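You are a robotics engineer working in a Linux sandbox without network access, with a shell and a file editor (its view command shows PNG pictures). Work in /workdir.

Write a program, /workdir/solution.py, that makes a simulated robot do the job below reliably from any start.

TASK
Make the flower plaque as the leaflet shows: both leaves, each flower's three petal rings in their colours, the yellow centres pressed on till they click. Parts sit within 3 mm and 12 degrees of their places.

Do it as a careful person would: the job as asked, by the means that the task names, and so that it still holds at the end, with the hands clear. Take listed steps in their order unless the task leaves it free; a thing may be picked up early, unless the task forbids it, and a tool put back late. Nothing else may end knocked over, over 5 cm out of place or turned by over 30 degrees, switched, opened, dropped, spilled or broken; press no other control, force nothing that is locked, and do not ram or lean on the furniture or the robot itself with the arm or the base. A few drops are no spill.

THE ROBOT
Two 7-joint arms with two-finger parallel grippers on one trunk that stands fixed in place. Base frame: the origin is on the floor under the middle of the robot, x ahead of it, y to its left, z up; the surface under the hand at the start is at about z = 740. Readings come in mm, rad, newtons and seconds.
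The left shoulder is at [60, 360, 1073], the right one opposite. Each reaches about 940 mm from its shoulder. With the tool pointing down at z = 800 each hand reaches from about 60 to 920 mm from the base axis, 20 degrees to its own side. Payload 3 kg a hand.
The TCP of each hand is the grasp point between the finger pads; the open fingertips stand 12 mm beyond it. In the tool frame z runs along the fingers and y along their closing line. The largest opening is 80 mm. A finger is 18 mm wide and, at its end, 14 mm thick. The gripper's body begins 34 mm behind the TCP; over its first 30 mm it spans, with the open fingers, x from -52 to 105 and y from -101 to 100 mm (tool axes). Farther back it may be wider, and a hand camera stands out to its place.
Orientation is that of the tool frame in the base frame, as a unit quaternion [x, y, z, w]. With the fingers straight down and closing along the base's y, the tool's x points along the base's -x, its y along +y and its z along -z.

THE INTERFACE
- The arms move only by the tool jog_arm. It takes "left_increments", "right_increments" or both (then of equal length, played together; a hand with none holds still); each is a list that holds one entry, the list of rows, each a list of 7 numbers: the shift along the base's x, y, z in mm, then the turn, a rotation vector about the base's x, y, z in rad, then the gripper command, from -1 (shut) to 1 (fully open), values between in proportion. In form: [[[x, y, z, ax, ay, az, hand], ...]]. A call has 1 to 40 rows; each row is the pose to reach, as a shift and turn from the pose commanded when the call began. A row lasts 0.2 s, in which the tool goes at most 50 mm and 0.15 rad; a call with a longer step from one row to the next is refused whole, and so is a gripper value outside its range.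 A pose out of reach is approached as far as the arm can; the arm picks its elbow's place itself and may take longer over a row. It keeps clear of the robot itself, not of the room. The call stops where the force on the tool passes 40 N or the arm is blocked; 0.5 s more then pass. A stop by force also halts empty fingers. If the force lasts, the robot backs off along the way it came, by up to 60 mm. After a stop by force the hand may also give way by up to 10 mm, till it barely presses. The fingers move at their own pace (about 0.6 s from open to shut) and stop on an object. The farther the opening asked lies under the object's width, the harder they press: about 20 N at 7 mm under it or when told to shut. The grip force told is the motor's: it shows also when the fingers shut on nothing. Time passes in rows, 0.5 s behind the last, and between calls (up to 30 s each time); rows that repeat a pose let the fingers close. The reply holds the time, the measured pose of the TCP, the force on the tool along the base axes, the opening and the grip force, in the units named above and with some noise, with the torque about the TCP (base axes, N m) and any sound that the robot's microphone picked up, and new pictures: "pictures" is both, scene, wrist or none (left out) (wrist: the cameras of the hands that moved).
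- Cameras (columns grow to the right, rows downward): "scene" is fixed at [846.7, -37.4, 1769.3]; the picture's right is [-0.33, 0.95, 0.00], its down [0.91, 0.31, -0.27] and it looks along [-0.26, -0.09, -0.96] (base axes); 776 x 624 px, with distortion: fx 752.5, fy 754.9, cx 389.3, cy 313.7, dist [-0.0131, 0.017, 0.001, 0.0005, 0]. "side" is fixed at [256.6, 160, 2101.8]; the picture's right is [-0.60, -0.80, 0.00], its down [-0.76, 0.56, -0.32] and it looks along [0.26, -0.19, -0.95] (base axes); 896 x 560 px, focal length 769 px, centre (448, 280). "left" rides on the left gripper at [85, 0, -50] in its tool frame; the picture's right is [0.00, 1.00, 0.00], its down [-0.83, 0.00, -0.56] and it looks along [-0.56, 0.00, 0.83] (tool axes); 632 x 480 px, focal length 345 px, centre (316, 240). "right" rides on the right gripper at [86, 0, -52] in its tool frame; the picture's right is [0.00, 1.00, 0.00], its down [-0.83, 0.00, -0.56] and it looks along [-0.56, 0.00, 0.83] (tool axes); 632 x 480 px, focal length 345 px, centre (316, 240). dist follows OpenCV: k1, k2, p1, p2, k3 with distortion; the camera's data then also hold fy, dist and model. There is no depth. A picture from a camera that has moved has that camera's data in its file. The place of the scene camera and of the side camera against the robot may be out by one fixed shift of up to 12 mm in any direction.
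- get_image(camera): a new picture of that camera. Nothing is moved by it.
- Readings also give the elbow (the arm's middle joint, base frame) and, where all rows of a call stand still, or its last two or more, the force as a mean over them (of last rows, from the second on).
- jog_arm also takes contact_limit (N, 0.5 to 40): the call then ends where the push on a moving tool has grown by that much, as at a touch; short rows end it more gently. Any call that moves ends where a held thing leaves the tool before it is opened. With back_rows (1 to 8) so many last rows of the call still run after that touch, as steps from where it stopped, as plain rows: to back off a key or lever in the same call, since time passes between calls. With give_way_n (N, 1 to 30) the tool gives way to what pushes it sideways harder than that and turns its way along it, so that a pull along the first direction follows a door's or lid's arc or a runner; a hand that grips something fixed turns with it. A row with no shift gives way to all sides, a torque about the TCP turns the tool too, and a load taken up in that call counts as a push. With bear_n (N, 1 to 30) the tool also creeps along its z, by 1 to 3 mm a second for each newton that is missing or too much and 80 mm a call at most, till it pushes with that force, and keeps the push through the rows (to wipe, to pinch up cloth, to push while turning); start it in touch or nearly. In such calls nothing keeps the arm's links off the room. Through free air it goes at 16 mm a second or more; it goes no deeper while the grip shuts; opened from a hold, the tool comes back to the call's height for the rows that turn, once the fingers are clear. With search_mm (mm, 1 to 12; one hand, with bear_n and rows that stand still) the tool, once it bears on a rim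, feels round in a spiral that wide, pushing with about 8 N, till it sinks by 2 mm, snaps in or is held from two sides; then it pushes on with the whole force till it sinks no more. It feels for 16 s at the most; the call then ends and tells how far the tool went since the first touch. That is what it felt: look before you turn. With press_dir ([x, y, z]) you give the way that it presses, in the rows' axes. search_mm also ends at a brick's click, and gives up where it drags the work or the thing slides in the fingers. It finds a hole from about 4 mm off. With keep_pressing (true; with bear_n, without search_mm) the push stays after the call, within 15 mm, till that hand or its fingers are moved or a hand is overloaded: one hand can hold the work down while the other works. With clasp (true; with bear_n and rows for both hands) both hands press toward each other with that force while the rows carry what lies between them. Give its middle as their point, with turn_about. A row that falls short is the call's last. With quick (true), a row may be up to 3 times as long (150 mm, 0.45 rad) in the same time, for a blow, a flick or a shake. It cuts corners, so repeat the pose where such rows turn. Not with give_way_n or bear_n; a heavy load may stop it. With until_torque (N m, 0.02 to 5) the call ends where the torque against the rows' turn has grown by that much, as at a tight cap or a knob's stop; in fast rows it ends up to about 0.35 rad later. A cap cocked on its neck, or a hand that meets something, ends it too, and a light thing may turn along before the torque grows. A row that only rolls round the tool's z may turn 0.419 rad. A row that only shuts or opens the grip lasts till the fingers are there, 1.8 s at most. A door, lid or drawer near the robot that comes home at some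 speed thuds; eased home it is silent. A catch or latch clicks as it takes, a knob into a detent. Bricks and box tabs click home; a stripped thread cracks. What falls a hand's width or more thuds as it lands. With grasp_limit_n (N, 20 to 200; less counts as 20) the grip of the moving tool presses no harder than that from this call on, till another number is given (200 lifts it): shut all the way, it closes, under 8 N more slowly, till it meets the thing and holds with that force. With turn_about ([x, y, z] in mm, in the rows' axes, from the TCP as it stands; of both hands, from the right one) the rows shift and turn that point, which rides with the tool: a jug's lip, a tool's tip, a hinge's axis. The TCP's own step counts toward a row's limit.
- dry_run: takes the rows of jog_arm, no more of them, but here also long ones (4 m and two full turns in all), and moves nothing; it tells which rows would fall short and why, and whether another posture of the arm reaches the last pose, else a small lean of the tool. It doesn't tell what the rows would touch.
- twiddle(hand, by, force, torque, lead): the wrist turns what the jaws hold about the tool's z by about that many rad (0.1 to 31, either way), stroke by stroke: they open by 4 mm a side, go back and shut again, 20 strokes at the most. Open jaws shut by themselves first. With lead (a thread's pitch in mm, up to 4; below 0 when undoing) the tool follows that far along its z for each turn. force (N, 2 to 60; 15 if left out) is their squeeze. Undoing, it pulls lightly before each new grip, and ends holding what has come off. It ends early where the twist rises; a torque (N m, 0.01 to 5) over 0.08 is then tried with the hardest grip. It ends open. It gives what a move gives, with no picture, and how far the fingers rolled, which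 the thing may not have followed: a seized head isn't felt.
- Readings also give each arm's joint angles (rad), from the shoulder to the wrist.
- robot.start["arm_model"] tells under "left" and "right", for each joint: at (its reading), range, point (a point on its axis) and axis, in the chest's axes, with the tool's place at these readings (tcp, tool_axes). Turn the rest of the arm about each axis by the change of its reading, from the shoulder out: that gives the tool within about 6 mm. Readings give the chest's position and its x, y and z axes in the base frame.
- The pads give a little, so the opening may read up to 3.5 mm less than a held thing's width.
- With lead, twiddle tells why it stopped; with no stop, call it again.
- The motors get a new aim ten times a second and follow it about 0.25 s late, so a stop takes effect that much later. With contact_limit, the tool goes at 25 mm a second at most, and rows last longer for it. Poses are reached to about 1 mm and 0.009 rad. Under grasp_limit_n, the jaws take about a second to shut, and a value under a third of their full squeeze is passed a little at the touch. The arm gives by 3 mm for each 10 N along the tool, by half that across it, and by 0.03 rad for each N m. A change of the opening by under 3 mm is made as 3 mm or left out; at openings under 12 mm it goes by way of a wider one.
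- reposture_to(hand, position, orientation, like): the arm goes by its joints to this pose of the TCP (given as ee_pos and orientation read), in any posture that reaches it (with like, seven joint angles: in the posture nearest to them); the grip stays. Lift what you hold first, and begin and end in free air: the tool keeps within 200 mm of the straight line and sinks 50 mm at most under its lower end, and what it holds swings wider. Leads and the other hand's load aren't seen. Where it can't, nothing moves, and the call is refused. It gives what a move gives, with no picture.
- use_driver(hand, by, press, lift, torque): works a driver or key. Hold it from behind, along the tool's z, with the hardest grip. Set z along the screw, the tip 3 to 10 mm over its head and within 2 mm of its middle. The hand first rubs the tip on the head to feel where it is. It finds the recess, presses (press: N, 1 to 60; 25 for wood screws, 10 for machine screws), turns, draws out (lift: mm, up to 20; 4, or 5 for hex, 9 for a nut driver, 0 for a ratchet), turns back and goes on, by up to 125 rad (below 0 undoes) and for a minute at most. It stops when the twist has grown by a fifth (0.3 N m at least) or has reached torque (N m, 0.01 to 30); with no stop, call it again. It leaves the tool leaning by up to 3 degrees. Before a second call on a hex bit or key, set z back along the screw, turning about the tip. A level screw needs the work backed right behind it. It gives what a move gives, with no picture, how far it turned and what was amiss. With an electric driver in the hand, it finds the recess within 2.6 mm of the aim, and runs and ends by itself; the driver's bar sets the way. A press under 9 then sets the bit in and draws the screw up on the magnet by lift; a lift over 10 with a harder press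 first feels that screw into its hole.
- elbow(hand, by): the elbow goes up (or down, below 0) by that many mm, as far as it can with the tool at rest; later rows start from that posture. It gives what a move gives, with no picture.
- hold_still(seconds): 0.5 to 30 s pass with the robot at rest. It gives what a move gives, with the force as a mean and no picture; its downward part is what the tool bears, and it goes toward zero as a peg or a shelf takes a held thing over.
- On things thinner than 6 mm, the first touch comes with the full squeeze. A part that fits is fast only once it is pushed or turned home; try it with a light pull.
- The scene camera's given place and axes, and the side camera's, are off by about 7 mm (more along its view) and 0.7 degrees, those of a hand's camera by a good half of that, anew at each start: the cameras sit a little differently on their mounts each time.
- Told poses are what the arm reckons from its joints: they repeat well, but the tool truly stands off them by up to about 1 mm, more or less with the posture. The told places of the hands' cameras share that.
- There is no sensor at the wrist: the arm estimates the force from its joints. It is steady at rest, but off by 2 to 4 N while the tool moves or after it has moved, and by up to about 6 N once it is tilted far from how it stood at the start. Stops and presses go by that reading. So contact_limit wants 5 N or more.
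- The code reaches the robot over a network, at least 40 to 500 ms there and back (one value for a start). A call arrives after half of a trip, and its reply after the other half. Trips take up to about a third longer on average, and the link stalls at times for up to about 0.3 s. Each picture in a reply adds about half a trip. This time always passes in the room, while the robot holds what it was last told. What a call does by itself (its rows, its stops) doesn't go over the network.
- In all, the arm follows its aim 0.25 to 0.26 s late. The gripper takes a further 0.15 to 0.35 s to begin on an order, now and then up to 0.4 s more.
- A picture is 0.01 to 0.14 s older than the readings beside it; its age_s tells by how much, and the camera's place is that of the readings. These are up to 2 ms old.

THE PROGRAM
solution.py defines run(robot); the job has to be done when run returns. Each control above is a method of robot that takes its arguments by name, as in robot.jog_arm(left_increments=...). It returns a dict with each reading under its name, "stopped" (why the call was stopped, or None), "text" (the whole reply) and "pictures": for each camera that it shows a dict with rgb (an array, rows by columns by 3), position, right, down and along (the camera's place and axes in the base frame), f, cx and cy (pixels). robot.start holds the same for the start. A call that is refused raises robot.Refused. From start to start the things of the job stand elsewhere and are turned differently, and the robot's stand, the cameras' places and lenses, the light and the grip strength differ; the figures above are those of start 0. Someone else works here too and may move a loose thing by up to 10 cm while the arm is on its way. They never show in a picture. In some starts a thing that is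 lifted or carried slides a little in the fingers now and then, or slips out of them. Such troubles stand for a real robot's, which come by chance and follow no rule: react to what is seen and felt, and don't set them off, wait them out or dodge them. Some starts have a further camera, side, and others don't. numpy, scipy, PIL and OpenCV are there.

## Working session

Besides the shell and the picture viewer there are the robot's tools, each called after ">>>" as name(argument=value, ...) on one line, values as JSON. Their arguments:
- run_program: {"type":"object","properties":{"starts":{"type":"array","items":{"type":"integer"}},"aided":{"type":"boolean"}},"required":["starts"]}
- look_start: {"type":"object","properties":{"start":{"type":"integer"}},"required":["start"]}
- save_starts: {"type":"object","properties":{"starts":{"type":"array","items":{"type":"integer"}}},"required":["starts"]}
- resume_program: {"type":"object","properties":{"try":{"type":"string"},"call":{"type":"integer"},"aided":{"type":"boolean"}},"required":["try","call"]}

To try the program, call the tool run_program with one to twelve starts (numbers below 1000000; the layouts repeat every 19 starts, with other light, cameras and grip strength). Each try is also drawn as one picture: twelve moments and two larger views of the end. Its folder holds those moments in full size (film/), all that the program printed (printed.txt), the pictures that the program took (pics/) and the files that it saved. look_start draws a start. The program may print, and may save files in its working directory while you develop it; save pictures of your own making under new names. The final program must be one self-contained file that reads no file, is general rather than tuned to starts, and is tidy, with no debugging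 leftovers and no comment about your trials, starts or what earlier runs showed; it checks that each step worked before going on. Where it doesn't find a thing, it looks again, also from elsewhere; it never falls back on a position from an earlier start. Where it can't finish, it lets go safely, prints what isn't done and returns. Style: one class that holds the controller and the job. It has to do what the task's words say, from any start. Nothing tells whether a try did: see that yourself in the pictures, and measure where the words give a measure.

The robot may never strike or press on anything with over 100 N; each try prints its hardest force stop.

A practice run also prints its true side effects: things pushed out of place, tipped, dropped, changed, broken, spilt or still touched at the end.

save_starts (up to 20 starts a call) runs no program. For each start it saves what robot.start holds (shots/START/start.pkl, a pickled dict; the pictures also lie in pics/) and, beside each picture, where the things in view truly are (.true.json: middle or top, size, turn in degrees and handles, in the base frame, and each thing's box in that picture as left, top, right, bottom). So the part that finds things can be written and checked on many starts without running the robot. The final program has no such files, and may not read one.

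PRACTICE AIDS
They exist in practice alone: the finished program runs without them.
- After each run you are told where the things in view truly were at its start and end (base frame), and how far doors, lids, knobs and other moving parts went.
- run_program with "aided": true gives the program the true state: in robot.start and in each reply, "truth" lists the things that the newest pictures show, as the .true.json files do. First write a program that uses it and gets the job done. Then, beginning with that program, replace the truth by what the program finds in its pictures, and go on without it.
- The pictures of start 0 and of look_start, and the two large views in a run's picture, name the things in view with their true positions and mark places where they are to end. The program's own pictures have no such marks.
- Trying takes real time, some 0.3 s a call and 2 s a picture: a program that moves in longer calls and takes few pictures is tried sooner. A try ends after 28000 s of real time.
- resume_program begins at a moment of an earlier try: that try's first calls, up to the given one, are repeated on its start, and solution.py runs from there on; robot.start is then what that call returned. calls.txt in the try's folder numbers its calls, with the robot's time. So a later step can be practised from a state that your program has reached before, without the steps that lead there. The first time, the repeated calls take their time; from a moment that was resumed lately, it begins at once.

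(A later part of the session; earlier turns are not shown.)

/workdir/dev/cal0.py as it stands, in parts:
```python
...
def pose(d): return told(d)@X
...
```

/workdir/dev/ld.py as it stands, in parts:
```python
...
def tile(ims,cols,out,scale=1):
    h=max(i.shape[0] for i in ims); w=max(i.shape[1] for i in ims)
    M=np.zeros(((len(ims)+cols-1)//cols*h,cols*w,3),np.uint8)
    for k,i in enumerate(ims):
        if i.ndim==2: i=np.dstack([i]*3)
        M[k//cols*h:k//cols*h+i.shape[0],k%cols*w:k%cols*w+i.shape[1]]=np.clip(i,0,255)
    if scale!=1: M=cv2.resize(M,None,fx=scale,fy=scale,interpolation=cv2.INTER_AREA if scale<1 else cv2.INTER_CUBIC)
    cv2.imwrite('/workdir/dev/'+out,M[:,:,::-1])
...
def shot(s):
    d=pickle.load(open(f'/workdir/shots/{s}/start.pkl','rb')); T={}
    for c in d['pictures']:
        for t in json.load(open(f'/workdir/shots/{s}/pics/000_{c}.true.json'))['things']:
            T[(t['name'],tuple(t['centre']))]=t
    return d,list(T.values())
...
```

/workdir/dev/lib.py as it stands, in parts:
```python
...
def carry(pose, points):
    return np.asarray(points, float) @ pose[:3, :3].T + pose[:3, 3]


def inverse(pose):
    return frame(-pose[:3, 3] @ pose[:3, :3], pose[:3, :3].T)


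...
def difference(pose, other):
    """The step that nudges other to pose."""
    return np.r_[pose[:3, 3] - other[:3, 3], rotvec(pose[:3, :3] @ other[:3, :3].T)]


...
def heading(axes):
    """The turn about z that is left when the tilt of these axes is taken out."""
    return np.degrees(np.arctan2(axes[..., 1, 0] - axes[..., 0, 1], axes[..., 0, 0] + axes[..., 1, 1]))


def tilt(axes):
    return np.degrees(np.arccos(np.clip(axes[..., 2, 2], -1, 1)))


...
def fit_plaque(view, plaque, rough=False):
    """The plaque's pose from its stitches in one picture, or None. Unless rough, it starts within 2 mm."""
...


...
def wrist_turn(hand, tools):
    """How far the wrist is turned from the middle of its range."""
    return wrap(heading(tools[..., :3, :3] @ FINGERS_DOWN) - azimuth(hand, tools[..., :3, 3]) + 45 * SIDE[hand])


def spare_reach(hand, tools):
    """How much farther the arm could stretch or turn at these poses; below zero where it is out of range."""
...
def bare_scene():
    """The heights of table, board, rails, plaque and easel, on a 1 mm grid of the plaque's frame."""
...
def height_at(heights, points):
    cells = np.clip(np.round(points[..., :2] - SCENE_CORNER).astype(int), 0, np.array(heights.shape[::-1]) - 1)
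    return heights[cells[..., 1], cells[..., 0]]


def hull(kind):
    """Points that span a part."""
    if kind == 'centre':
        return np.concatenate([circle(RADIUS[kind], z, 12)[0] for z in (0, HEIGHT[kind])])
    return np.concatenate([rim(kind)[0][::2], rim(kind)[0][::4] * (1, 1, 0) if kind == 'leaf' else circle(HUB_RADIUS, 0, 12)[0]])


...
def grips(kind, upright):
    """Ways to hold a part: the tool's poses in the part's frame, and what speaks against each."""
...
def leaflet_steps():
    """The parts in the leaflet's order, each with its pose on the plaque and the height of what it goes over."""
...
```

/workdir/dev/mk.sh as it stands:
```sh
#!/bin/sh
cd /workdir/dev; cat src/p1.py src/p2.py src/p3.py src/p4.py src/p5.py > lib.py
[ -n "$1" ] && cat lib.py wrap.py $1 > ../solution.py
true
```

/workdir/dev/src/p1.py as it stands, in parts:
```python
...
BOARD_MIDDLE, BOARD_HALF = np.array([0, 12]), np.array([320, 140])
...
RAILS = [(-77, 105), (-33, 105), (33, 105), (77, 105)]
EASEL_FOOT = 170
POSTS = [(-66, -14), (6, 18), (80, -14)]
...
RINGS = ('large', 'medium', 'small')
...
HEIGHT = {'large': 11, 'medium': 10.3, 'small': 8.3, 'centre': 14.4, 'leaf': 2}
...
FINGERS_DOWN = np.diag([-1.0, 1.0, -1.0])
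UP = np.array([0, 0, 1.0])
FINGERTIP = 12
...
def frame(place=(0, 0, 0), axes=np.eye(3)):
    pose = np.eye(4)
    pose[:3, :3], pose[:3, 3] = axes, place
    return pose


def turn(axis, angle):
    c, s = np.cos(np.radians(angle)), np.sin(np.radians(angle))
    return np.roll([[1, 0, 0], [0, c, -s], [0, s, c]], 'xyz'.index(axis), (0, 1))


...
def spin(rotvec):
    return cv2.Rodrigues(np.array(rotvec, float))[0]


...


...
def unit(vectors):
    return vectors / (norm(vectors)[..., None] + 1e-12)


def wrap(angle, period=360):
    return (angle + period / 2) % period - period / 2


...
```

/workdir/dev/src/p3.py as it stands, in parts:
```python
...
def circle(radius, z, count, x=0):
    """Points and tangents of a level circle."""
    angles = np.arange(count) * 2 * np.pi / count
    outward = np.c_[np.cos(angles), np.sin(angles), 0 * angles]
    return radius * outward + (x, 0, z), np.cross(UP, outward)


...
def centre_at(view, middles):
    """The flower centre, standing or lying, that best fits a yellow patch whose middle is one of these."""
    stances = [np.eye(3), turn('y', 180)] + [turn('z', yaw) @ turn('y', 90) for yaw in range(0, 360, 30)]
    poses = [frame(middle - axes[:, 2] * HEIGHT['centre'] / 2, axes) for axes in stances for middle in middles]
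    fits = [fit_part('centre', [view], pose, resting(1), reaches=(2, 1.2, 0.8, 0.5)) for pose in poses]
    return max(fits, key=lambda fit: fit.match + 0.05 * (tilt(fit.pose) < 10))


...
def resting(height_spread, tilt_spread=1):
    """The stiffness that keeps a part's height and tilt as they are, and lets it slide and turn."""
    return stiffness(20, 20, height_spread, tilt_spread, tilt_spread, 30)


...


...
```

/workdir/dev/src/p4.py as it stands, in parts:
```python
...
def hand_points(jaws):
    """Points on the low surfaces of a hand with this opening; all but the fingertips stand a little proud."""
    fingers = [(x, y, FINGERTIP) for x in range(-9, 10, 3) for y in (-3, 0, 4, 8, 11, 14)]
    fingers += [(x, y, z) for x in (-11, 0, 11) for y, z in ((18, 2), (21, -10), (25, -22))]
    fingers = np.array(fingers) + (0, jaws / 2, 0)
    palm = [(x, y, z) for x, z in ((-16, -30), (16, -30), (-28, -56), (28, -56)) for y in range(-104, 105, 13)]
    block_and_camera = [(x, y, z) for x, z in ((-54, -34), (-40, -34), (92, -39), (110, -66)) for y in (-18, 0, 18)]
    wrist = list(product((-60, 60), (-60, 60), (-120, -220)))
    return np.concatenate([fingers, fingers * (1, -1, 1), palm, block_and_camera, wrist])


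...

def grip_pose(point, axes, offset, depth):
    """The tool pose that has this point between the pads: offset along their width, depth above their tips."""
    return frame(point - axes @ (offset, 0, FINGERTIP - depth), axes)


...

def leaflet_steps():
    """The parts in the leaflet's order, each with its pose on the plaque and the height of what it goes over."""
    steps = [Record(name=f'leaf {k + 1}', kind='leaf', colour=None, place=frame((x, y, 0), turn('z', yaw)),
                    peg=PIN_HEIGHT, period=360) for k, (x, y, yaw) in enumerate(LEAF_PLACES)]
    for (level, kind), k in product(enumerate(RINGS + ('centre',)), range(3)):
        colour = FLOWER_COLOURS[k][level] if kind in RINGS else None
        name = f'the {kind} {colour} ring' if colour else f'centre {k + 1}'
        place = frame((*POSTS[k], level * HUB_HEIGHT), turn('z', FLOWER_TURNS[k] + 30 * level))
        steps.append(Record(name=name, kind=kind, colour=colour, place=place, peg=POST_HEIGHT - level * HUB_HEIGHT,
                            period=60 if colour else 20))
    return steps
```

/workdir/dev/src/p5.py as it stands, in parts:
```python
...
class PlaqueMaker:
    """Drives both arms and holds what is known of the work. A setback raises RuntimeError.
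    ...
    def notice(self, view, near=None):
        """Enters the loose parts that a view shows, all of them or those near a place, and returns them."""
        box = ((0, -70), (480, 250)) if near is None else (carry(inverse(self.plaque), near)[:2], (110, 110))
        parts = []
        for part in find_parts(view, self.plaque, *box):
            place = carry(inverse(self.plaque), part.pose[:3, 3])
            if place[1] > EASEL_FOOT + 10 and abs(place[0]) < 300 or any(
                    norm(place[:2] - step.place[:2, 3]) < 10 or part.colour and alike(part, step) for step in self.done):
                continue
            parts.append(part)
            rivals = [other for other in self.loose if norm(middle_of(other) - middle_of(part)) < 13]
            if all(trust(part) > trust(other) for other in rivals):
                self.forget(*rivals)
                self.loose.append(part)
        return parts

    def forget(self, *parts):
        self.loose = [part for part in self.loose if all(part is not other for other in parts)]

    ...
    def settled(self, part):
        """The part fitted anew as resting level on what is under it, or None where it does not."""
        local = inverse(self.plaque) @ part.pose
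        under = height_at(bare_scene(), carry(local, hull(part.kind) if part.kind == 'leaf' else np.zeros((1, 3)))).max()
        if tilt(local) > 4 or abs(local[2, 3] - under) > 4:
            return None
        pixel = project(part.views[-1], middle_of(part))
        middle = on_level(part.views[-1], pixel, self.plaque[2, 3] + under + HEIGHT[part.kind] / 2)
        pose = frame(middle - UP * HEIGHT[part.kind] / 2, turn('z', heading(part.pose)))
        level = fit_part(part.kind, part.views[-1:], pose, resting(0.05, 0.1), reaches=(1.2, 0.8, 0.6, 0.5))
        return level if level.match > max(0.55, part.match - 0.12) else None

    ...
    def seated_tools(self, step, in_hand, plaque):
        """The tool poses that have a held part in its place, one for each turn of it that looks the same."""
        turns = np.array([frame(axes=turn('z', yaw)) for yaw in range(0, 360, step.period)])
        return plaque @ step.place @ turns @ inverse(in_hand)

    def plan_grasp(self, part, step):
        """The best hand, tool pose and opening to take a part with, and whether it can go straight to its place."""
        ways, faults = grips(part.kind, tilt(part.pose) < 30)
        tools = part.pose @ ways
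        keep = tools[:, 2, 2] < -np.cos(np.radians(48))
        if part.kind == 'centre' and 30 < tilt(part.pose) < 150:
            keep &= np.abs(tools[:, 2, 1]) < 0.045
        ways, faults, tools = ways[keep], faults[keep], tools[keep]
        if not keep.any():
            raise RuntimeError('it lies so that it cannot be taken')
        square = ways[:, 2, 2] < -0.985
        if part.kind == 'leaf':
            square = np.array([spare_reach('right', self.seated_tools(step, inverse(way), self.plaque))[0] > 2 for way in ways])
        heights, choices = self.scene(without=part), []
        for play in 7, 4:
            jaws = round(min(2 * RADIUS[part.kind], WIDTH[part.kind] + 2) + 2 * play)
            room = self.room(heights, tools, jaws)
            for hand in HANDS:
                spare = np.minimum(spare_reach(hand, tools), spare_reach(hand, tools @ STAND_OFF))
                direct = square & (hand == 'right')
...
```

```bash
        self.move(hand, shifted(self.aim[hand], 40 * UP), rest=2, picture=picture)

    # ---- putting a part in its place
    def insert(self, step):
        """Lowers the held part over its post or pins, and returns the tool pose that has it fully seated."""
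        heights, jaws = self.scene(), round(WIDTH[step.kind]) + 9
        tools = self.seated_tools(step, self.held.pose, self.plaque)
        costs = np.maximum(0, 1 - self.room(heights, tools, jaws)) + self.wrist_travel('right', tools) / 100
        costs += np.abs(wrist_turn('right', tools)) / 200 + np.maximum(0, 20 - spare_reach('right', tools))
        k = costs.argmin()
        hover = shifted(tools[k], UP * max(step.peg + 6, 20))
        view = self.look_from('right', hover)
        for x, y in AIMS:
            self.measure_hold(view)
            plaque = fit_plaque(view, self.plaque)
            if plaque is None:
                self.set_down()
                self.find_plaque()
                raise RuntimeError('the plaque was not where it had been')
            seated = self.seated_tools(step, self.held.pose, frame(plaque[:3, 3], turn('z', heading(plaque))))[k]
            gap = max(0 if step.kind == 'centre' else 0.8, 0.6 - self.room(heights, seated, jaws))
            if tilt(seated) < 160 or gap > min(step.peg - 1.5, 6) or spare_reach('right', seated) < 0:
                raise RuntimeError('it sits askew in the fingers')
            seated = seated @ frame((x, y, 0))
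            self.move('right', shifted(seated, UP * (step.peg + 3)), pace=12, rest=2)
            for limit in 5, 8:
                stopped = self.move('right', shifted(seated, UP * gap), pace=1.6, contact_limit=limit)
                left = self.tool('right')[2, 3] - seated[2, 3]
                if not stopped or left < gap + 2 or abs(left - step.peg) < 2:
                    break
            self.check_hold()
            print(f'  left {left:.1f} gap {gap:.1f} {stopped}')
            if left < min(gap + 3.5, step.peg - 1.4):
                return seated
            self.move('right', shifted(self.aim['right'], 4 * UP), shifted(seated, UP * (step.peg + 8)), pace=8, rest=2, picture=True)
            view = self.view('right')
        raise RuntimeError('it does not go on')

    def press_home(self, seated, clicks):
        """Presses a flower centre down till it clicks: first as it is held, then with shut fingers from above."""
        for limit in 11, 16:
            if self.clicks == clicks:
                self.move('right', shifted(seated, -UP * (2 + 0.3 * limit)), pace=0.7, contact_limit=limit)
        self.move('right', shifted(self.aim['right'], UP * max(0, 0.3 * self.reply['right_ft_force'][2])), pace=2)
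        if self.clicks > clicks:
            return self.release(picture=True)
        top = carry(seated @ self.held.pose, (0, 0, HEIGHT['centre']))
        touch = frame(top + FINGERTIP * UP, tool_axes(heading(seated[:3, :3] @ FINGERS_DOWN)))
        self.release()
        self.set_jaws('right', 0)
        self.move('right', shifted(touch, 8 * UP))
        for limit in 18, 26, 34:
            if self.clicks == clicks:
                self.move('right', shifted(touch, -UP * (2 + 0.3 * limit)), pace=0.8, contact_limit=limit)
        self.move('right', shifted(touch, 10 * UP), pace=6, rest=0)
        self.jaws['right'] = 40
        self.move('right', shifted(touch, 45 * UP), rest=2, picture=True)

    def examine(self, step, view):
        """Fits a step's part at its place. Returns the fit, and how far it is off in mm and in degrees."""
        plaque = fit_plaque(view, self.plaque)
        place = (self.plaque if plaque is None else plaque) @ step.place
        yaws = (0, -12, 12, -24, 24) if step.colour else (0,)
        fit = max((fit_part(step.kind, [view], place @ frame((0, 0, z), turn('z', yaw)), stiffness(0.5, 0.5, 3, 4, 4, 15),
                            reaches=(1.8, 1.2, 0.8, 0.5)) for yaw in yaws for z in (0, 3.5)), key=lambda each: each.match)
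        fit.colour = step.colour
        off = inverse(place) @ fit.pose
        turned = 0 if step.kind == 'centre' else abs(wrap(heading(off), step.period))
        return fit, norm(off[:3, 3]), max(turned, tilt(off))

    def place(self, step):
        """Puts the held part in its place. Returns None where it sits well, else the part as it lies."""
        clicks = self.clicks
        seated = self.insert(step)
        if step.kind == 'centre':
            self.press_home(seated, clicks)
            if self.clicks > clicks:
                return None
        else:
            self.release(picture=True)
        fit, distance, angle = self.examine(step, self.view('right'))
        print(f'{step.name}: {distance:.1f} mm and {angle:.1f} degrees off its place, match {fit.match:.2f}')
        if fit.match < 0.45:
            raise RuntimeError('it does not show in its place')
        return None if distance < 2.2 and angle < 7 else fit

    def add(self, step):
        """Does one step of the leaflet, trying anew after each setback."""
        last_place, misplaced = carry(self.plaque, step.place[:3, 3]), None
        self.failed_grasps = []
        for _ in range(15):
            try:
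                part, misplaced = misplaced or self.locate(step, last_place), None
                last_place = middle_of(part)
                if self.pick(part, step):
                    misplaced = self.place(step)
                    if misplaced is None:
                        self.done.append(step)
                        return
                else:
                    self.set_down()
                    last_place = middle_of(self.loose[-1])
            except RuntimeError as setback:
                print(f'{step.name}: {setback}')
                self.free_hand()
        raise RuntimeError('it failed time after time')

    def free_hand(self):
        """After a setback: sets down what is still held, and lifts the hand clear."""
        try:
            if self.holding():
                self.set_down()
        except RuntimeError as setback:
            print(f'while setting it down: {setback}')
        if self.held:
            self.release()
        elif self.working:
            self.move(self.working, self.aim[self.working] @ frame((0, 0, -30)), pace=15)

    def make(self):
        steps = leaflet_steps()
        try:
            self.find_plaque()
            self.calibrate('right', [(-20, 0), (-20, -25), (-80, -12), (70, -12), (160, 18), (160, -5)], 230, False)
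            self.calibrate('left', [(0, -12), (0, -28), (50, -20), (-50, -20)], 280, True)
            for hand, pose in self.survey_poses():
                self.notice(self.look_from(hand, pose))
            for step in steps:
                self.add(step)
            print('The plaque is made.')
        except (RuntimeError, LookupError, self.robot.Refused) as reason:
            print(f'Stopped: {reason}. Not done:', ', '.join(step.name for step in steps[len(self.done):]))
            self.free_hand()
        if self.working:
            self.park(self.working)


def run(robot):
    PlaqueMaker(robot).make()
E
python - <<'E'
s=open('src/p1.py').read()
s=s.replace("from itertools import product","from itertools import product, takewhile")
s=s.replace("TRAVEL_HEIGHT = 68\n","""TRAVEL_HEIGHT = 68
GRIP_OPENING = {'large': 43, 'medium': 32, 'small': 22, 'centre': 0, 'leaf': 24}
# Shifts of the aim, in the tool's frame, for one try after another at a post or at the pins.
AIMS = [(0, 0), (0, 0), (1.1, 0), (-1.1, 0), (0, 1), (0, -1), (2.2, 0), (-2.2, 0)]
""")
s=s.replace("def carry(pose",'''def rotvec_between(start, end):
    """The smallest turn that takes one direction to another."""
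    axis = np.cross(start, end)
    return (unit(axis) if norm(axis) > 1e-6 else np.array([0, 1, 0])) * np.arctan2(norm(axis), start @ end)


def carry(pose''')
open('src/p1.py','w').write(s)
s=open('src/p4.py').read()
s=s.replace("SCENE_CORNER = np.array([-520, -400])\n","SCENE_CORNER = np.array([-520, -400])\nSTAND_OFF = frame((0, 0, -55))\n")
open('src/p4.py','w').write(s)
s=open('src/p3.py').read()
s=s.replace("def convincing(part):",'''def middle_of(part):
    return carry(part.pose, (0, 0, HEIGHT[part.kind] / 2))


def alike(part, other):
    return (part.kind, part.colour) == (other.kind, other.colour)


def trust(part):
    """How much a sighting counts: a good match from close by counts most."""
    return part.match - min((norm(view.camera[:3, 3] - part.pose[:3, 3]) for view in part.views), default=400) / 1000


def convincing(part):''')
open('src/p3.py','w').write(s)
s=open('t5.py').read()
s=s.replace("""        g=carry(v.plaque,grid(np.arange(-420,420),np.arange(-230,185),BOARD_TOP))
        P=find_parts(v,g,RINGS+('centre','leaf')); line=[]""","""        P=find_parts(v,v.plaque,(0,-70),(480,250))""")
open('t5.py','w').write(s)
E
./mk.sh; python t5.py 007_start5 007_start16
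```

```text
007_start5 0.138840913772583 [('large pink', 32, np.float64(0.73)), ('large crea', 34, np.float64(0.75)), ('large purp', 0, np.float64(0.77)), ('flower cen', 0, np.float64(0.79)), ('flower cen', 0, np.float64(0.71)), ('flower cen', 90, np.float64(0.6))]
007_start16 0.49460768699645996 [('large pink', 30, np.float64(0.7)), ('medium pur', 39, np.float64(0.72)), ('flower cen', 0, np.float64(0.73))]
large 28 match [0.604 0.646 0.871] score [0. 0. 0.] err [1.104 0.977 0.991 0.698]
medium 29 match [0.601 0.706 0.906] score [0. 0. 0.] err [1.165 0.71  1.01  0.631]
small 29 match [0.66  0.695 0.863] score [0. 0. 0.] err [1.645 1.219 1.01  0.771]
centre 27 match [0.463 0.576 0.79 ] score [0. 0. 0.] err [0.721 0.725 0.196 0.297]
leaf 14 match [0.768 0.789 0.898] score [0. 0. 0.] err [1.833 1.079 1.388 0.653]
pink [0.438 0.059] [0.562 0.094] 0.52341914 0.637728
purple [0.283 0.367] [0.34  0.431] 0.65681005 0.75010693
cream [ 0.042 -0.249] [ 0.111 -0.169] -0.14102793 -0.10279083
5
```

View /workdir/dev/m1.png

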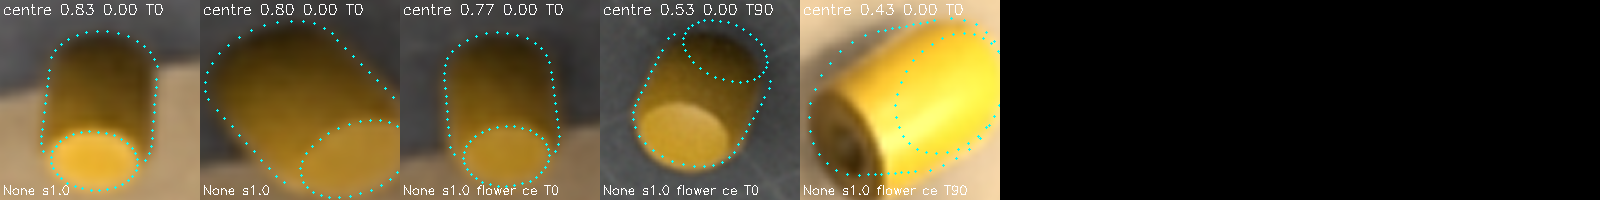

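```bash
cd /workdir/dev; python - <<'E'
s=open('src/p3.py').read()
s=s.replace("resting(1), reaches=(2, 1.2, 0.8, 0.5))","resting(1), reaches=(3, 2, 1.2, 0.8, 0.5))")
open('src/p3.py','w').write(s)
s=open('src/p5.py').read()
s=s.replace("""        under = height_at(bare_scene(), carry(local, hull(part.kind) if part.kind == 'leaf' else np.zeros((1, 3)))).max()
        if tilt(local) > 4 or abs(local[2, 3] - under) > 4:
            return None
""","""        around = height_at(bare_scene(), carry(local, hull('leaf') if part.kind == 'leaf' else circle(12, 0, 8)[0]))
        under = around.max()
        if tilt(local) > 4 or abs(local[2, 3] - under) > 4 or part.kind != 'leaf' and around.min() < under:
            return None
""")
open('src/p5.py','w').write(s)
E
cat > wrap.py <<'E'


# ======================= development wrapper =======================
import pickle, time, traceback, inspect, builtins
np.set_printoptions(precision=2, suppress=True, linewidth=200)
LOG = open('log.txt', 'w')
JOB = []


def print(*a):
    j = JOB[0] if JOB else None
    builtins.print(f"[{j.reply['t']:.0f}s c{len(j.robot.log)} v{j.n}]" if j else '', *a, file=LOG, flush=True)


class Spy:
    def __init__(s, robot):
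        s.r = robot; s.start = robot.start; s.Refused = robot.Refused; s.log = []; s.now = robot.start.get('truth')

    def __getattr__(s, name):
        def call(**kw):
            r = getattr(s.r, name)(**kw)
            s.now = r.get('truth') or s.now
            s.log.append((name, {k: v for k, v in kw.items() if 'incr' not in k}, {k: v for k, v in r.items() if k not in ('pictures',)}))
            extra = [l for l in r['text'].split('\n') if l.startswith('heard') or 'short' in l]
            h = 'left' if 'left_increments' in kw else 'right'
            if r['stopped'] or extra: print('    !', (r['stopped'] or '')[:110], extra, r.get(h + '_ee_pos'), r.get(h + '_ft_force'), r.get(h + '_opening'))
            return r
        return call


def desc(p):
    return f"{p.kind} {p.colour} {middle_of(p)} yaw {heading(p.pose):.1f} tilt {tilt(p.pose):.1f} m {p.match:.2f} nv {len(p.views)}" if p else 'None'


def hdesc(T, ref):
    return f"{difference(T, ref) * [1, 1, 1, 57.3, 57.3, 57.3]}"


class Dev(PlaqueMaker):
    n = 0; tag = ''

    def view(s, hand):
        v = PlaqueMaker.view(s, hand)
        pic = (s.reply.get('pictures') or {}).get(hand)
        who = [f.function for f in inspect.stack()[1:5] if f.function != 'look_from'][0]
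        d = dict(vars(v)); d['image'] = None
        d.update(rgb=pic['rgb'] if pic else np.clip(v.image * s.white[hand], 0, 255).astype(np.uint8), white=s.white[hand].copy(), plaque=s.plaque, truth=s.robot.now, who=who, tag=s.tag, t=s.reply['t'], call=len(s.robot.log),
                 held=dict(vars(s.held)) if s.held else None, done=[vars(x) for x in s.done])
        pickle.dump(d, open(f'v{s.n:03d}_{who}.pkl', 'wb')); v.n = s.n; s.n += 1
        return v

    def calibrate(s, hand, *a):
        PlaqueMaker.calibrate(s, hand, *a)
        print('calib', hand, s.mount[hand][:3, 3], s.white[hand], s.plaque[:3, 3], heading(s.plaque))

    def add(s, step):
        if not s.done:
            for p in s.loose: print('  survey', desc(p))
        s.tag = step.name; print('==', step.name)
        PlaqueMaker.add(s, step)

    def inspect(s, part):
        p = PlaqueMaker.inspect(s, part); print('  inspect', desc(p)); return p

    def plan_grasp(s, part, step):
        g = PlaqueMaker.plan_grasp(s, part, step); T = part.pose @ g.way
        print(f'  grasp {g.hand} cost {g.cost:.1f} direct {g.direct} room {g.room:.1f} jaws {g.jaws} lean {180 - tilt(T):.0f} rel {180 - tilt(g.way):.0f} wrist {wrist_turn(g.hand, T):.0f} spare {spare_reach(g.hand, T):.0f}')
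        return g

    def pick(s, part, step):
        r = PlaqueMaker.pick(s, part, step); h = s.held.hand
        print('  picked', s.reply[h + '_opening'], s.reply[h + '_gripper_force']); return r

    def plan_set_down(s):
        T = PlaqueMaker.plan_set_down(s); P = T @ s.held.pose
        print(f'  set down at {P[:3, 3]} tilt {tilt(P):.0f} lean {180 - tilt(T):.0f}'); return T

    def measure_hold(s, view):
        before = s.held.pose
        try: PlaqueMaker.measure_hold(s, view)
        finally:
            if hasattr(s, 'note'):
                print('  hold', *[f'{hdesc(inverse(view.tool) @ f.pose, before)} m {f.match:.2f}' for f in s.note], s.reply['right_opening'])
                del s.note
        pl = fit_plaque(view, s.plaque)
        print('  plaque', None if pl is None else hdesc(pl, s.plaque))


def run(robot):
    j = Dev(Spy(robot)); JOB.append(j); t0 = time.time()
    try:
        globals().get('custom', Dev.make)(j)
    except Exception:
        print(traceback.format_exc()); builtins.print(traceback.format_exc())
    builtins.print('steps done', len(j.done), 'real', round(time.time() - t0), 'cpu', round(time.process_time()))
    pickle.dump(j.robot.log, open('calls.pkl', 'wb'))
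E
echo > none.py; ./mk.sh none.py; python - <<'E'
import time
from lib import *
t=time.time()
for k in ('leaf','large','centre'): print(len(grips(k,True)[0]),time.time()-t)
print(len(grips('centre',False)[0]),time.time()-t)
E
```

```text
4 0.00041222572326660156
3564 0.12392306327819824
528 0.143265962600708
29376 1.230346441268921
```

>>> run_program(starts=[10], aided=true)

```text
start 10: the program ran to its end; ended at 174 s after 57 calls; force stops 0; side effects: none; picture: runs/008_start10/film.png
truly, at the start (base frame, mm): die-cut leaf middle [768.0, -75.0, 757.0], turned -87.0 degrees; die-cut leaf middle [768.0, -185.0, 757.0], turned -94.0 degrees; large pink petal ring middle [545.0, -307.0, 754.0], turned -144.0 degrees; large cream petal ring middle [745.0, 143.0, 754.0], turned 51.0 degrees; large purple petal ring middle [799.0, 58.0, 754.0], turned 164.0 degrees; medium cream petal ring middle [574.0, 102.0, 753.0], turned -72.0 degrees; medium purple petal ring middle [558.0, -43.0, 753.0], turned -96.0 degrees; medium pink petal ring middle [705.0, -344.0, 753.0], turned 92.0 degrees; small purple petal ring middle [804.0, -281.0, 752.0], turned -168.0 degrees; small pink petal ring middle [704.0, 56.0, 752.0], turned 16.0 degrees; small cream petal ring middle [591.0, -402.0, 752.0], turned -38.0 degrees; flower centre middle [568.0, -199.0, 755.0], turned -178.0 degrees; flower centre middle [553.0, 157.0, 755.0], turned -175.0 degrees; flower centre middle [522.0, -419.0, 747.0], turned -72.0 degrees; tag-shaped plaque middle [663.0, -130.0, 765.0], turned -90.0 degrees; flower project board middle [675.0, -130.0, 748.0], turned -90.0 degrees
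truly, at the end (base frame, mm): die-cut leaf middle [768.0, -75.0, 757.0], turned -87.0 degrees; die-cut leaf middle [768.0, -185.0, 757.0], turned -94.0 degrees; large pink petal ring middle [545.0, -307.0, 754.0], turned -144.0 degrees; large cream petal ring middle [745.0, 143.0, 754.0], turned 51.0 degrees; large purple petal ring middle [799.0, 58.0, 754.0], turned 164.0 degrees; medium cream petal ring middle [574.0, 102.0, 753.0], turned -72.0 degrees; medium purple petal ring middle [558.0, -43.0, 753.0], turned -96.0 degrees; medium pink petal ring middle [705.0, -344.0, 753.0], turned 92.0 degrees; small purple petal ring middle [804.0, -281.0, 752.0], turned -168.0 degrees; small pink petal ring middle [704.0, 56.0, 752.0], turned 16.0 degrees; small cream petal ring middle [591.0, -402.0, 752.0], turned -38.0 degrees; flower centre middle [568.0, -199.0, 755.0], turned -178.0 degrees; flower centre middle [553.0, 157.0, 755.0], turned -175.0 degrees; flower centre middle [522.0, -419.0, 747.0], turned -72.0 degrees
steps done 0 real 183 cpu 16
```

```bash
cd /workdir/runs/008_start10; head -40 log.txt | cut -c1-220; ls | grep -v '^v0'
```

```text
[32s c9 v8] calib right [ 85.57   4.89 -55.49] [0.89 1.   1.1 ] [ 662.87 -129.87  759.99] -90.03122568806515
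[56s c15 v12] calib left [ 87.81  -3.09 -50.17] [0.9  1.   1.09] [ 662.87 -129.87  759.99] -90.03122568806515
[99s c24 v20]   survey medium cream [573.72 102.35 752.8 ] yaw 48.0 tilt 0.1 m 0.94 nv 1
[99s c24 v20]   survey centre None [552.72 157.47 754.77] yaw -0.4 tilt 0.6 m 0.76 nv 1
[99s c24 v20]   survey large cream [744.73 143.27 752.96] yaw 50.9 tilt 0.2 m 0.90 nv 1
[99s c24 v20]   survey small pink [702.85  55.24 750.04] yaw 15.5 tilt 1.6 m 0.88 nv 1
[99s c24 v20]   survey small cream [ 591.52 -401.66  750.83] yaw 21.8 tilt 1.4 m 0.91 nv 1
[99s c24 v20]   survey centre None [ 522.28 -418.68  746.93] yaw 0.1 tilt 0.2 m 0.86 nv 1
[99s c24 v20]   survey large pink [ 545.07 -307.27  751.58] yaw 36.1 tilt 0.4 m 0.92 nv 1
[99s c24 v20]   survey medium purple [558.05 -42.85 751.53] yaw 23.8 tilt 0.9 m 0.93 nv 1
[99s c24 v20]   survey centre None [ 567.61 -198.44  754.94] yaw -0.1 tilt 0.1 m 0.83 nv 1
[99s c24 v20]   survey large purple [798.84  58.72 752.59] yaw 43.7 tilt 0.4 m 0.92 nv 1
[99s c24 v20]   survey leaf None [767.6  -74.83 754.99] yaw -86.4 tilt 3.0 m 0.91 nv 1
[99s c24 v20]   survey small purple [ 804.   -281.56  748.71] yaw 11.5 tilt 2.5 m 0.84 nv 1
[99s c24 v20]   survey medium pink [ 704.81 -344.38  752.22] yaw 32.0 tilt 0.2 m 0.92 nv 1
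[99s c24 v20]   survey leaf None [ 767.66 -184.48  754.84] yaw -94.3 tilt 2.0 m 0.93 nv 1
[99s c24 v20] == leaf 1
[104s c25 v21]   inspect leaf None [767.77 -74.87 756.99] yaw -87.0 tilt 0.0 m 0.94 nv 1
[104s c25 v21] leaf 1: there is no room or reach to take it
[108s c27 v22]   inspect leaf None [767.88 -75.06 756.99] yaw -87.0 tilt 0.0 m 0.93 nv 1
[108s c27 v22] leaf 1: there is no room or reach to take it
[112s c29 v23]   inspect leaf None [767.82 -74.83 756.99] yaw -86.9 tilt 0.0 m 0.94 nv 1
[112s c29 v23] leaf 1: there is no room or reach to take it
[116s c31 v24]   inspect leaf None [767.83 -74.65 756.99] yaw -86.9 tilt 0.0 m 0.94 nv 1
[116s c31 v24] leaf 1: there is no room or reach to take it
[120s c33 v25]   inspect leaf None [768.09 -74.84 756.99] yaw -86.9 tilt 0.0 m 0.94 nv 1
[120s c33 v25] leaf 1: there is no room or reach to take it
[124s c35 v26]   inspect leaf None [767.99 -74.8  756.99] yaw -86.9 tilt 0.0 m 0.94 nv 1
[124s c35 v26] leaf 1: there is no room or reach to take it
[128s c37 v27]   inspect leaf None [768.07 -74.8  756.99] yaw -87.1 tilt 0.0 m 0.92 nv 1
[128s c37 v27] leaf 1: there is no room or reach to take it
[133s c39 v28]   inspect leaf None [768.4  -74.5  756.99] yaw -86.9 tilt 0.0 m 0.95 nv 1
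[133s c39 v28] leaf 1: there is no room or reach to take it
[137s c41 v29]   inspect leaf None [768.17 -74.61 756.99] yaw -87.0 tilt 0.0 m 0.94 nv 1
[137s c41 v29] leaf 1: there is no room or reach to take it
[141s c43 v30]   inspect leaf None [768.1  -74.71 756.99] yaw -87.0 tilt 0.0 m 0.92 nv 1
[141s c43 v30] leaf 1: there is no room or reach to take it
[146s c45 v31]   inspect leaf None [768.08 -74.7  756.99] yaw -87.0 tilt 0.0 m 0.93 nv 1
[146s c45 v31] leaf 1: there is no room or reach to take it
[150s c47 v32]   inspect leaf None [767.88 -75.02 756.99] yaw -87.0 tilt 0.0 m 0.93 nv 1
calls.pkl
calls.txt
film
film.png
log.txt
pics
printed.txt
solution.py
```

```bash
cd /workdir/dev; sed -i 's/^EASEL_FOOT = 170/EASEL_FOOT = 182/' src/p1.py; sed -i 's/EASEL_FOOT + 10 and/EASEL_FOOT and/' src/p5.py; ./mk.sh none.py
cat > t6.py <<'E'
from ld import *
from lib import *
import time
def fake(s):
    d,T=shot(s)
    j=PlaqueMaker(Record(start=d)); pl=[t for t in T if 'plaque' in t['name']][0]['centre']
    j.plaque=frame((pl[0],pl[1],760),turn('z',-90)); j.working='right'
    for t in T:
        n=t['name'].split()
        if 'plaque' in n or 'board' in n: continue
        kind='leaf' if 'leaf' in n else 'centre' if 'centre' in n else n[0]; c=np.array(t['centre'],float)
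        R=turn('z',t['yaw'])
        if t['tilt']>3:
            loc=carry(inverse(j.plaque),c)[:2]-BOARD_MIDDLE; o=np.abs(loc)-BOARD_HALF
            out=np.zeros(3); out[o.argmax()]=np.sign(loc[o.argmax()]); out=j.plaque[:3,:3]@out
            if kind=='centre': out=turn('z',t['yaw'])[:,0]
            R=spin(np.cross(UP,out)*np.radians(t['tilt']))@R
        P=frame(c-R[:,2]*HEIGHT[kind]/2,R)
        if t['tilt']<=3: P[2,3]=t['foot_top_z'][0]
        j.loose.append(Record(kind=kind,colour=n[1] if kind in RINGS else None,pose=P,match=1,views=[]))
    return j
if __name__=='__main__':
  for s in range(19):
    j=fake(s); o=[]; t0=time.time()
    for step in leaflet_steps():
        c=[p for p in j.loose if alike(p,step)]
        if not c: o.append('MISSING '+step.name); continue
        p=c[0]
        try:
            g=j.plan_grasp(p,step); T=p.pose@g.way; txt=''
            if not g.direct:
                j.forget(p); j.held=Record(hand=g.hand,kind=p.kind,pose=inverse(g.way)); j.aim[g.hand]=T
                D=j.plan_set_down(); txt=f' down T{tilt(D@j.held.pose):.0f} L{180-tilt(D):.0f}'
            if g.cost>4.5 or tilt(p.pose)>3: o.append(f"{p.kind[:3]} T{tilt(p.pose):.0f} {g.hand[0]} c{g.cost:.1f} r{g.room:.1f} L{180-tilt(T):.0f}/{180-tilt(g.way):.0f}"+txt)
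        except RuntimeError as e: o.append(f'FAIL {step.name} {e}')
        j.forget(p); j.done.append(step)
    print(s,f'{time.time()-t0:.0f}s',' | '.join(o))
E
python t6.py
```

```text
0 2s med T37 r c1.6 r4.6 L29/8 | sma T16 r c2.6 r3.1 L8/8
1 1s lar T31 r c4.4 r3.7 L8/24 down T0 L24
2 2s med T37 r c3.6 r2.8 L29/8 | cen T90 r c21.4 r2.4 L28/62 down T31 L31
3 1s lar T30 r c1.8 r5.0 L30/0
4 2s FAIL leaf 1 there is no room or reach to take it | lar T0 l c4.7 r3.1 L16/16 down T0 L16 | med T11 r c2.6 r3.3 L11/0 | med T10 r c1.1 r4.7 L10/0
5 1s lar T32 r c2.5 r2.9 L24/8 | lar T34 r c2.2 r5.9 L26/8 | med T41 r c3.7 r4.8 L33/8 | med T6 r c0.3 r5.5 L6/0 | cen T90 r c21.6 r1.7 L44/46 down T20 L26
6 2s lar T32 r c1.4 r6.1 L32/0 | cen T0 r c6.1 r3.2 L32/32 down T0 L32 | cen T90 r c19.5 r1.7 L44/46 down T20 L26
7 1s sma T6 r c1.3 r3.6 L6/0
8 1s med T9 r c1.4 r5.0 L9/0 | med T36 r c1.8 r3.9 L36/0
9 1s med T32 r c0.9 r3.1 L24/8 | FAIL the small purple ring there is no room or reach to take it
10 1s 
11 1s med T33 r c4.0 r5.3 L7/40 down T9 L31
12 1s med T15 r c2.2 r3.1 L15/0 | med T35 r c1.7 r4.4 L35/0 | sma T0 l c7.8 r3.2 L16/16 down T0 L16
13 2s lar T33 r c1.4 r3.3 L33/0 | sma T11 r c2.2 r4.1 L3/8 | cen T0 r c5.3 r3.6 L24/24 down T0 L24
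14 1s FAIL the medium cream ring there is no room or reach to take it | med T15 r c1.2 r4.6 L15/0 | sma T7 r c2.6 r3.5 L1/8
15 1s FAIL the small purple ring there is no room or reach to take it
16 1s lar T30 r c1.6 r5.9 L30/0 | FAIL the medium cream ring there is no room or reach to take it | med T39 r c4.0 r4.1 L31/8
17 1s lar T19 r c3.5 r2.7 L11/8 | sma T34 l c6.1 r3.0 L34/0 down T0 L0 | FAIL the small cream ring there is no room or reach to take it | cen T0 r c6.5 r3.2 L32/32 down T0 L32
18 1s lar T35 r c1.0 r5.1 L27/8 | lar T0 r c5.3 r3.3 L24/24 down T0 L24 | med T14 r c2.7 r2.8 L14/0 | sma T40 r c4.4 r4.2 L40/0
```

```bash
cd /workdir/dev; python - <<'E'
s=open('src/p4.py').read()
a=s.index("def grip_pose"); b=s.index("def leaflet_steps")
s=s[:a]+'''def grip_poses(point, yaw, pitch, offset, depth, roll=0):
    """Tool poses that have this point between the pads: offset along their width, depth above their tips."""
    angles = np.stack(np.broadcast_arrays(yaw, pitch, roll), -1)
    poses = np.tile(np.eye(4), (len(angles), 1, 1))
    poses[:, :3, :3] = Rotation.from_euler('ZYX', angles, degrees=True).as_matrix() @ FINGERS_DOWN
    poses[:, :3, 3] = point - poses[:, :3, 0] * offset[:, None] - poses[:, :3, 2] * (FINGERTIP - depth)[:, None]
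    return poses


def combinations(*choices):
    return np.array(list(product(*choices)), float).T


@lru_cache
def grips(kind, upright):
    """Ways to hold a part: the tool's poses in the part's frame, and what speaks against each."""
    if kind == 'leaf':
        yaw, roll, depth = combinations((0, 180), (-6, -3, 0, 3, 6), (1, -0.9))
        poses = grip_poses((-5, 0, 0), yaw, 0, 0 * yaw, depth + np.abs(roll) / 12, roll)
        return poses, np.abs(roll) / 2 + 8 * (depth < 0)
    if kind in RINGS:
        yaw, pitch, offset, depth = combinations(range(0, 360, 10), range(-80, 81, 8), (-6, -3, 0, 3, 6), (2.5, 4, 6, 8))
        askew = np.abs(wrap(yaw, 60))
        wanted = 4 + 5 * np.sin(np.radians(np.abs(pitch))) * (1 - askew / 30)
        faults = askew / 20 + np.abs(pitch) / 30 + np.abs(offset) / 3 + np.maximum(wanted - depth, 0.3 * (depth - wanted))
        return grip_poses((0, 0, HEIGHT[kind] - 0.6), yaw, pitch, offset, depth), faults
    if upright:
        yaw, pitch, offset, depth = combinations(range(0, 360, 15), range(-40, 41, 8), (-4, -2, 0, 2, 4), (1.2, 2.5))
        return grip_poses((0, 0, 9), yaw, pitch, offset, depth), np.abs(pitch) / 20 + np.abs(offset) / 4 + 2.5 - depth
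    pitches = [side * pitch for side in (-1, 1) for pitch in range(46, 181, 4)]
    yaw, pitch, offset, depth = combinations(range(0, 360, 5), pitches, (-4, 0, 4), (2.5, 4))
    return grip_poses((0, 0, 6.5), yaw, pitch, offset, depth), np.abs(pitch) / 4 + np.abs(offset) / 4 + (4 - depth) / 2


'''+s[b:]
s=s.replace("""    fingers += [(x, y, z) for x in (-11, 0, 11) for y, z in ((18, 2), (21, -10), (25, -22))]
""","""    fingers += list(product((-9, 9), (-3, 5, 14), (9, 5, 0)))
    fingers += [(x, y, z) for x in (-11, 0, 11) for y, z in ((18, 2), (21, -10), (25, -22))]
""")
open('src/p4.py','w').write(s)
s=open('src/p5.py').read()
s=s.replace("""        turns = np.array([frame(axes=turn('z', yaw)) for yaw in range(0, 360, step.period)])
""","""        turns = np.array([frame(axes=turn('z', yaw)) for yaw in range(0, 360, step.period)])
        if step.kind == 'leaf':
            unrolled = spin(rotvec_between(in_hand[:3, 2], unit(in_hand[:3, 2] * (1, 0, 1))))
            in_hand = frame(in_hand[:3, 3], unrolled @ in_hand[:3, :3])
""")
s=s.replace("        square = ways[:, 2, 2] < -0.985\n","        square = (tilt(ways) > 170) & (ways[:, 2, 3] > FINGERTIP + HEIGHT[part.kind] - (8.5 if part.kind == 'centre' else 5.5))\n")
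open('src/p5.py','w').write(s)
E
./mk.sh none.py; python t6.py
```

```text
0 2s med T37 r c2.1 r5.8 L29/8 | sma T16 r c2.9 r3.8 L8/8
1 2s lar T31 r c4.8 r3.2 L8/24 down T0 L24
2 2s med T37 r c2.6 r3.0 L29/8 | cen T90 r c21.4 r2.4 L28/62 down T31 L31
3 2s lar T30 r c1.8 r5.0 L30/0 | lar T0 r c4.6 r4.1 L16/16 down T0 L16
4 2s lea T0 r c5.1 r2.7 L6/6 | lar T0 r c5.2 r3.1 L24/24 down T0 L24 | med T11 r c1.9 r3.1 L11/0 | med T10 r c1.1 r4.7 L10/0
5 2s lar T32 r c2.5 r3.3 L24/8 | lar T34 r c2.4 r6.5 L26/8 | med T41 r c5.3 r5.9 L41/0 | med T6 r c0.3 r5.5 L6/0 | cen T90 r c21.6 r1.7 L44/46 down T20 L26
6 2s lar T32 r c1.4 r6.1 L32/0 | cen T90 r c19.9 r1.7 L44/46 down T20 L26
7 2s sma T6 r c1.3 r3.6 L6/0
8 2s med T9 r c1.4 r5.0 L9/0 | med T36 r c1.8 r3.9 L36/0
9 2s med T32 r c1.5 r2.8 L32/0 | sma T41 r c8.4 r3.8 L15/56 down T25 L31
10 2s 
11 2s med T33 r c4.2 r4.7 L7/40 down T4 L36
12 2s med T15 r c2.2 r3.3 L23/8 | med T35 r c1.7 r4.4 L35/0 | sma T0 l c7.8 r2.8 L16/16 down T0 L16
13 2s lar T33 r c1.4 r3.3 L33/0 | sma T11 r c2.1 r3.0 L11/0
14 2s med T41 l c7.4 r3.0 L16/56 down T19 L37 | med T15 r c1.2 r4.6 L15/0 | sma T7 r c2.8 r3.9 L1/8
15 2s sma T43 r c8.4 r2.2 L13/56 down T25 L31
16 2s lar T30 r c1.6 r5.9 L30/0 | med T40 l c10.5 r2.8 L40/80 down T36 L44 | med T39 r c4.0 r4.5 L31/8
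17 3s lar T19 r c3.0 r3.2 L11/8 | sma T34 l c6.7 r2.8 L26/8 down T0 L8 | sma T41 r c5.8 r4.5 L7/48 down T13 L35
18 2s lar T35 r c1.7 r5.6 L27/8 | lar T0 r c5.3 r3.1 L24/24 down T0 L24 | med T14 r c2.7 r3.3 L14/0 | sma T40 r c4.2 r3.5 L40/0
```

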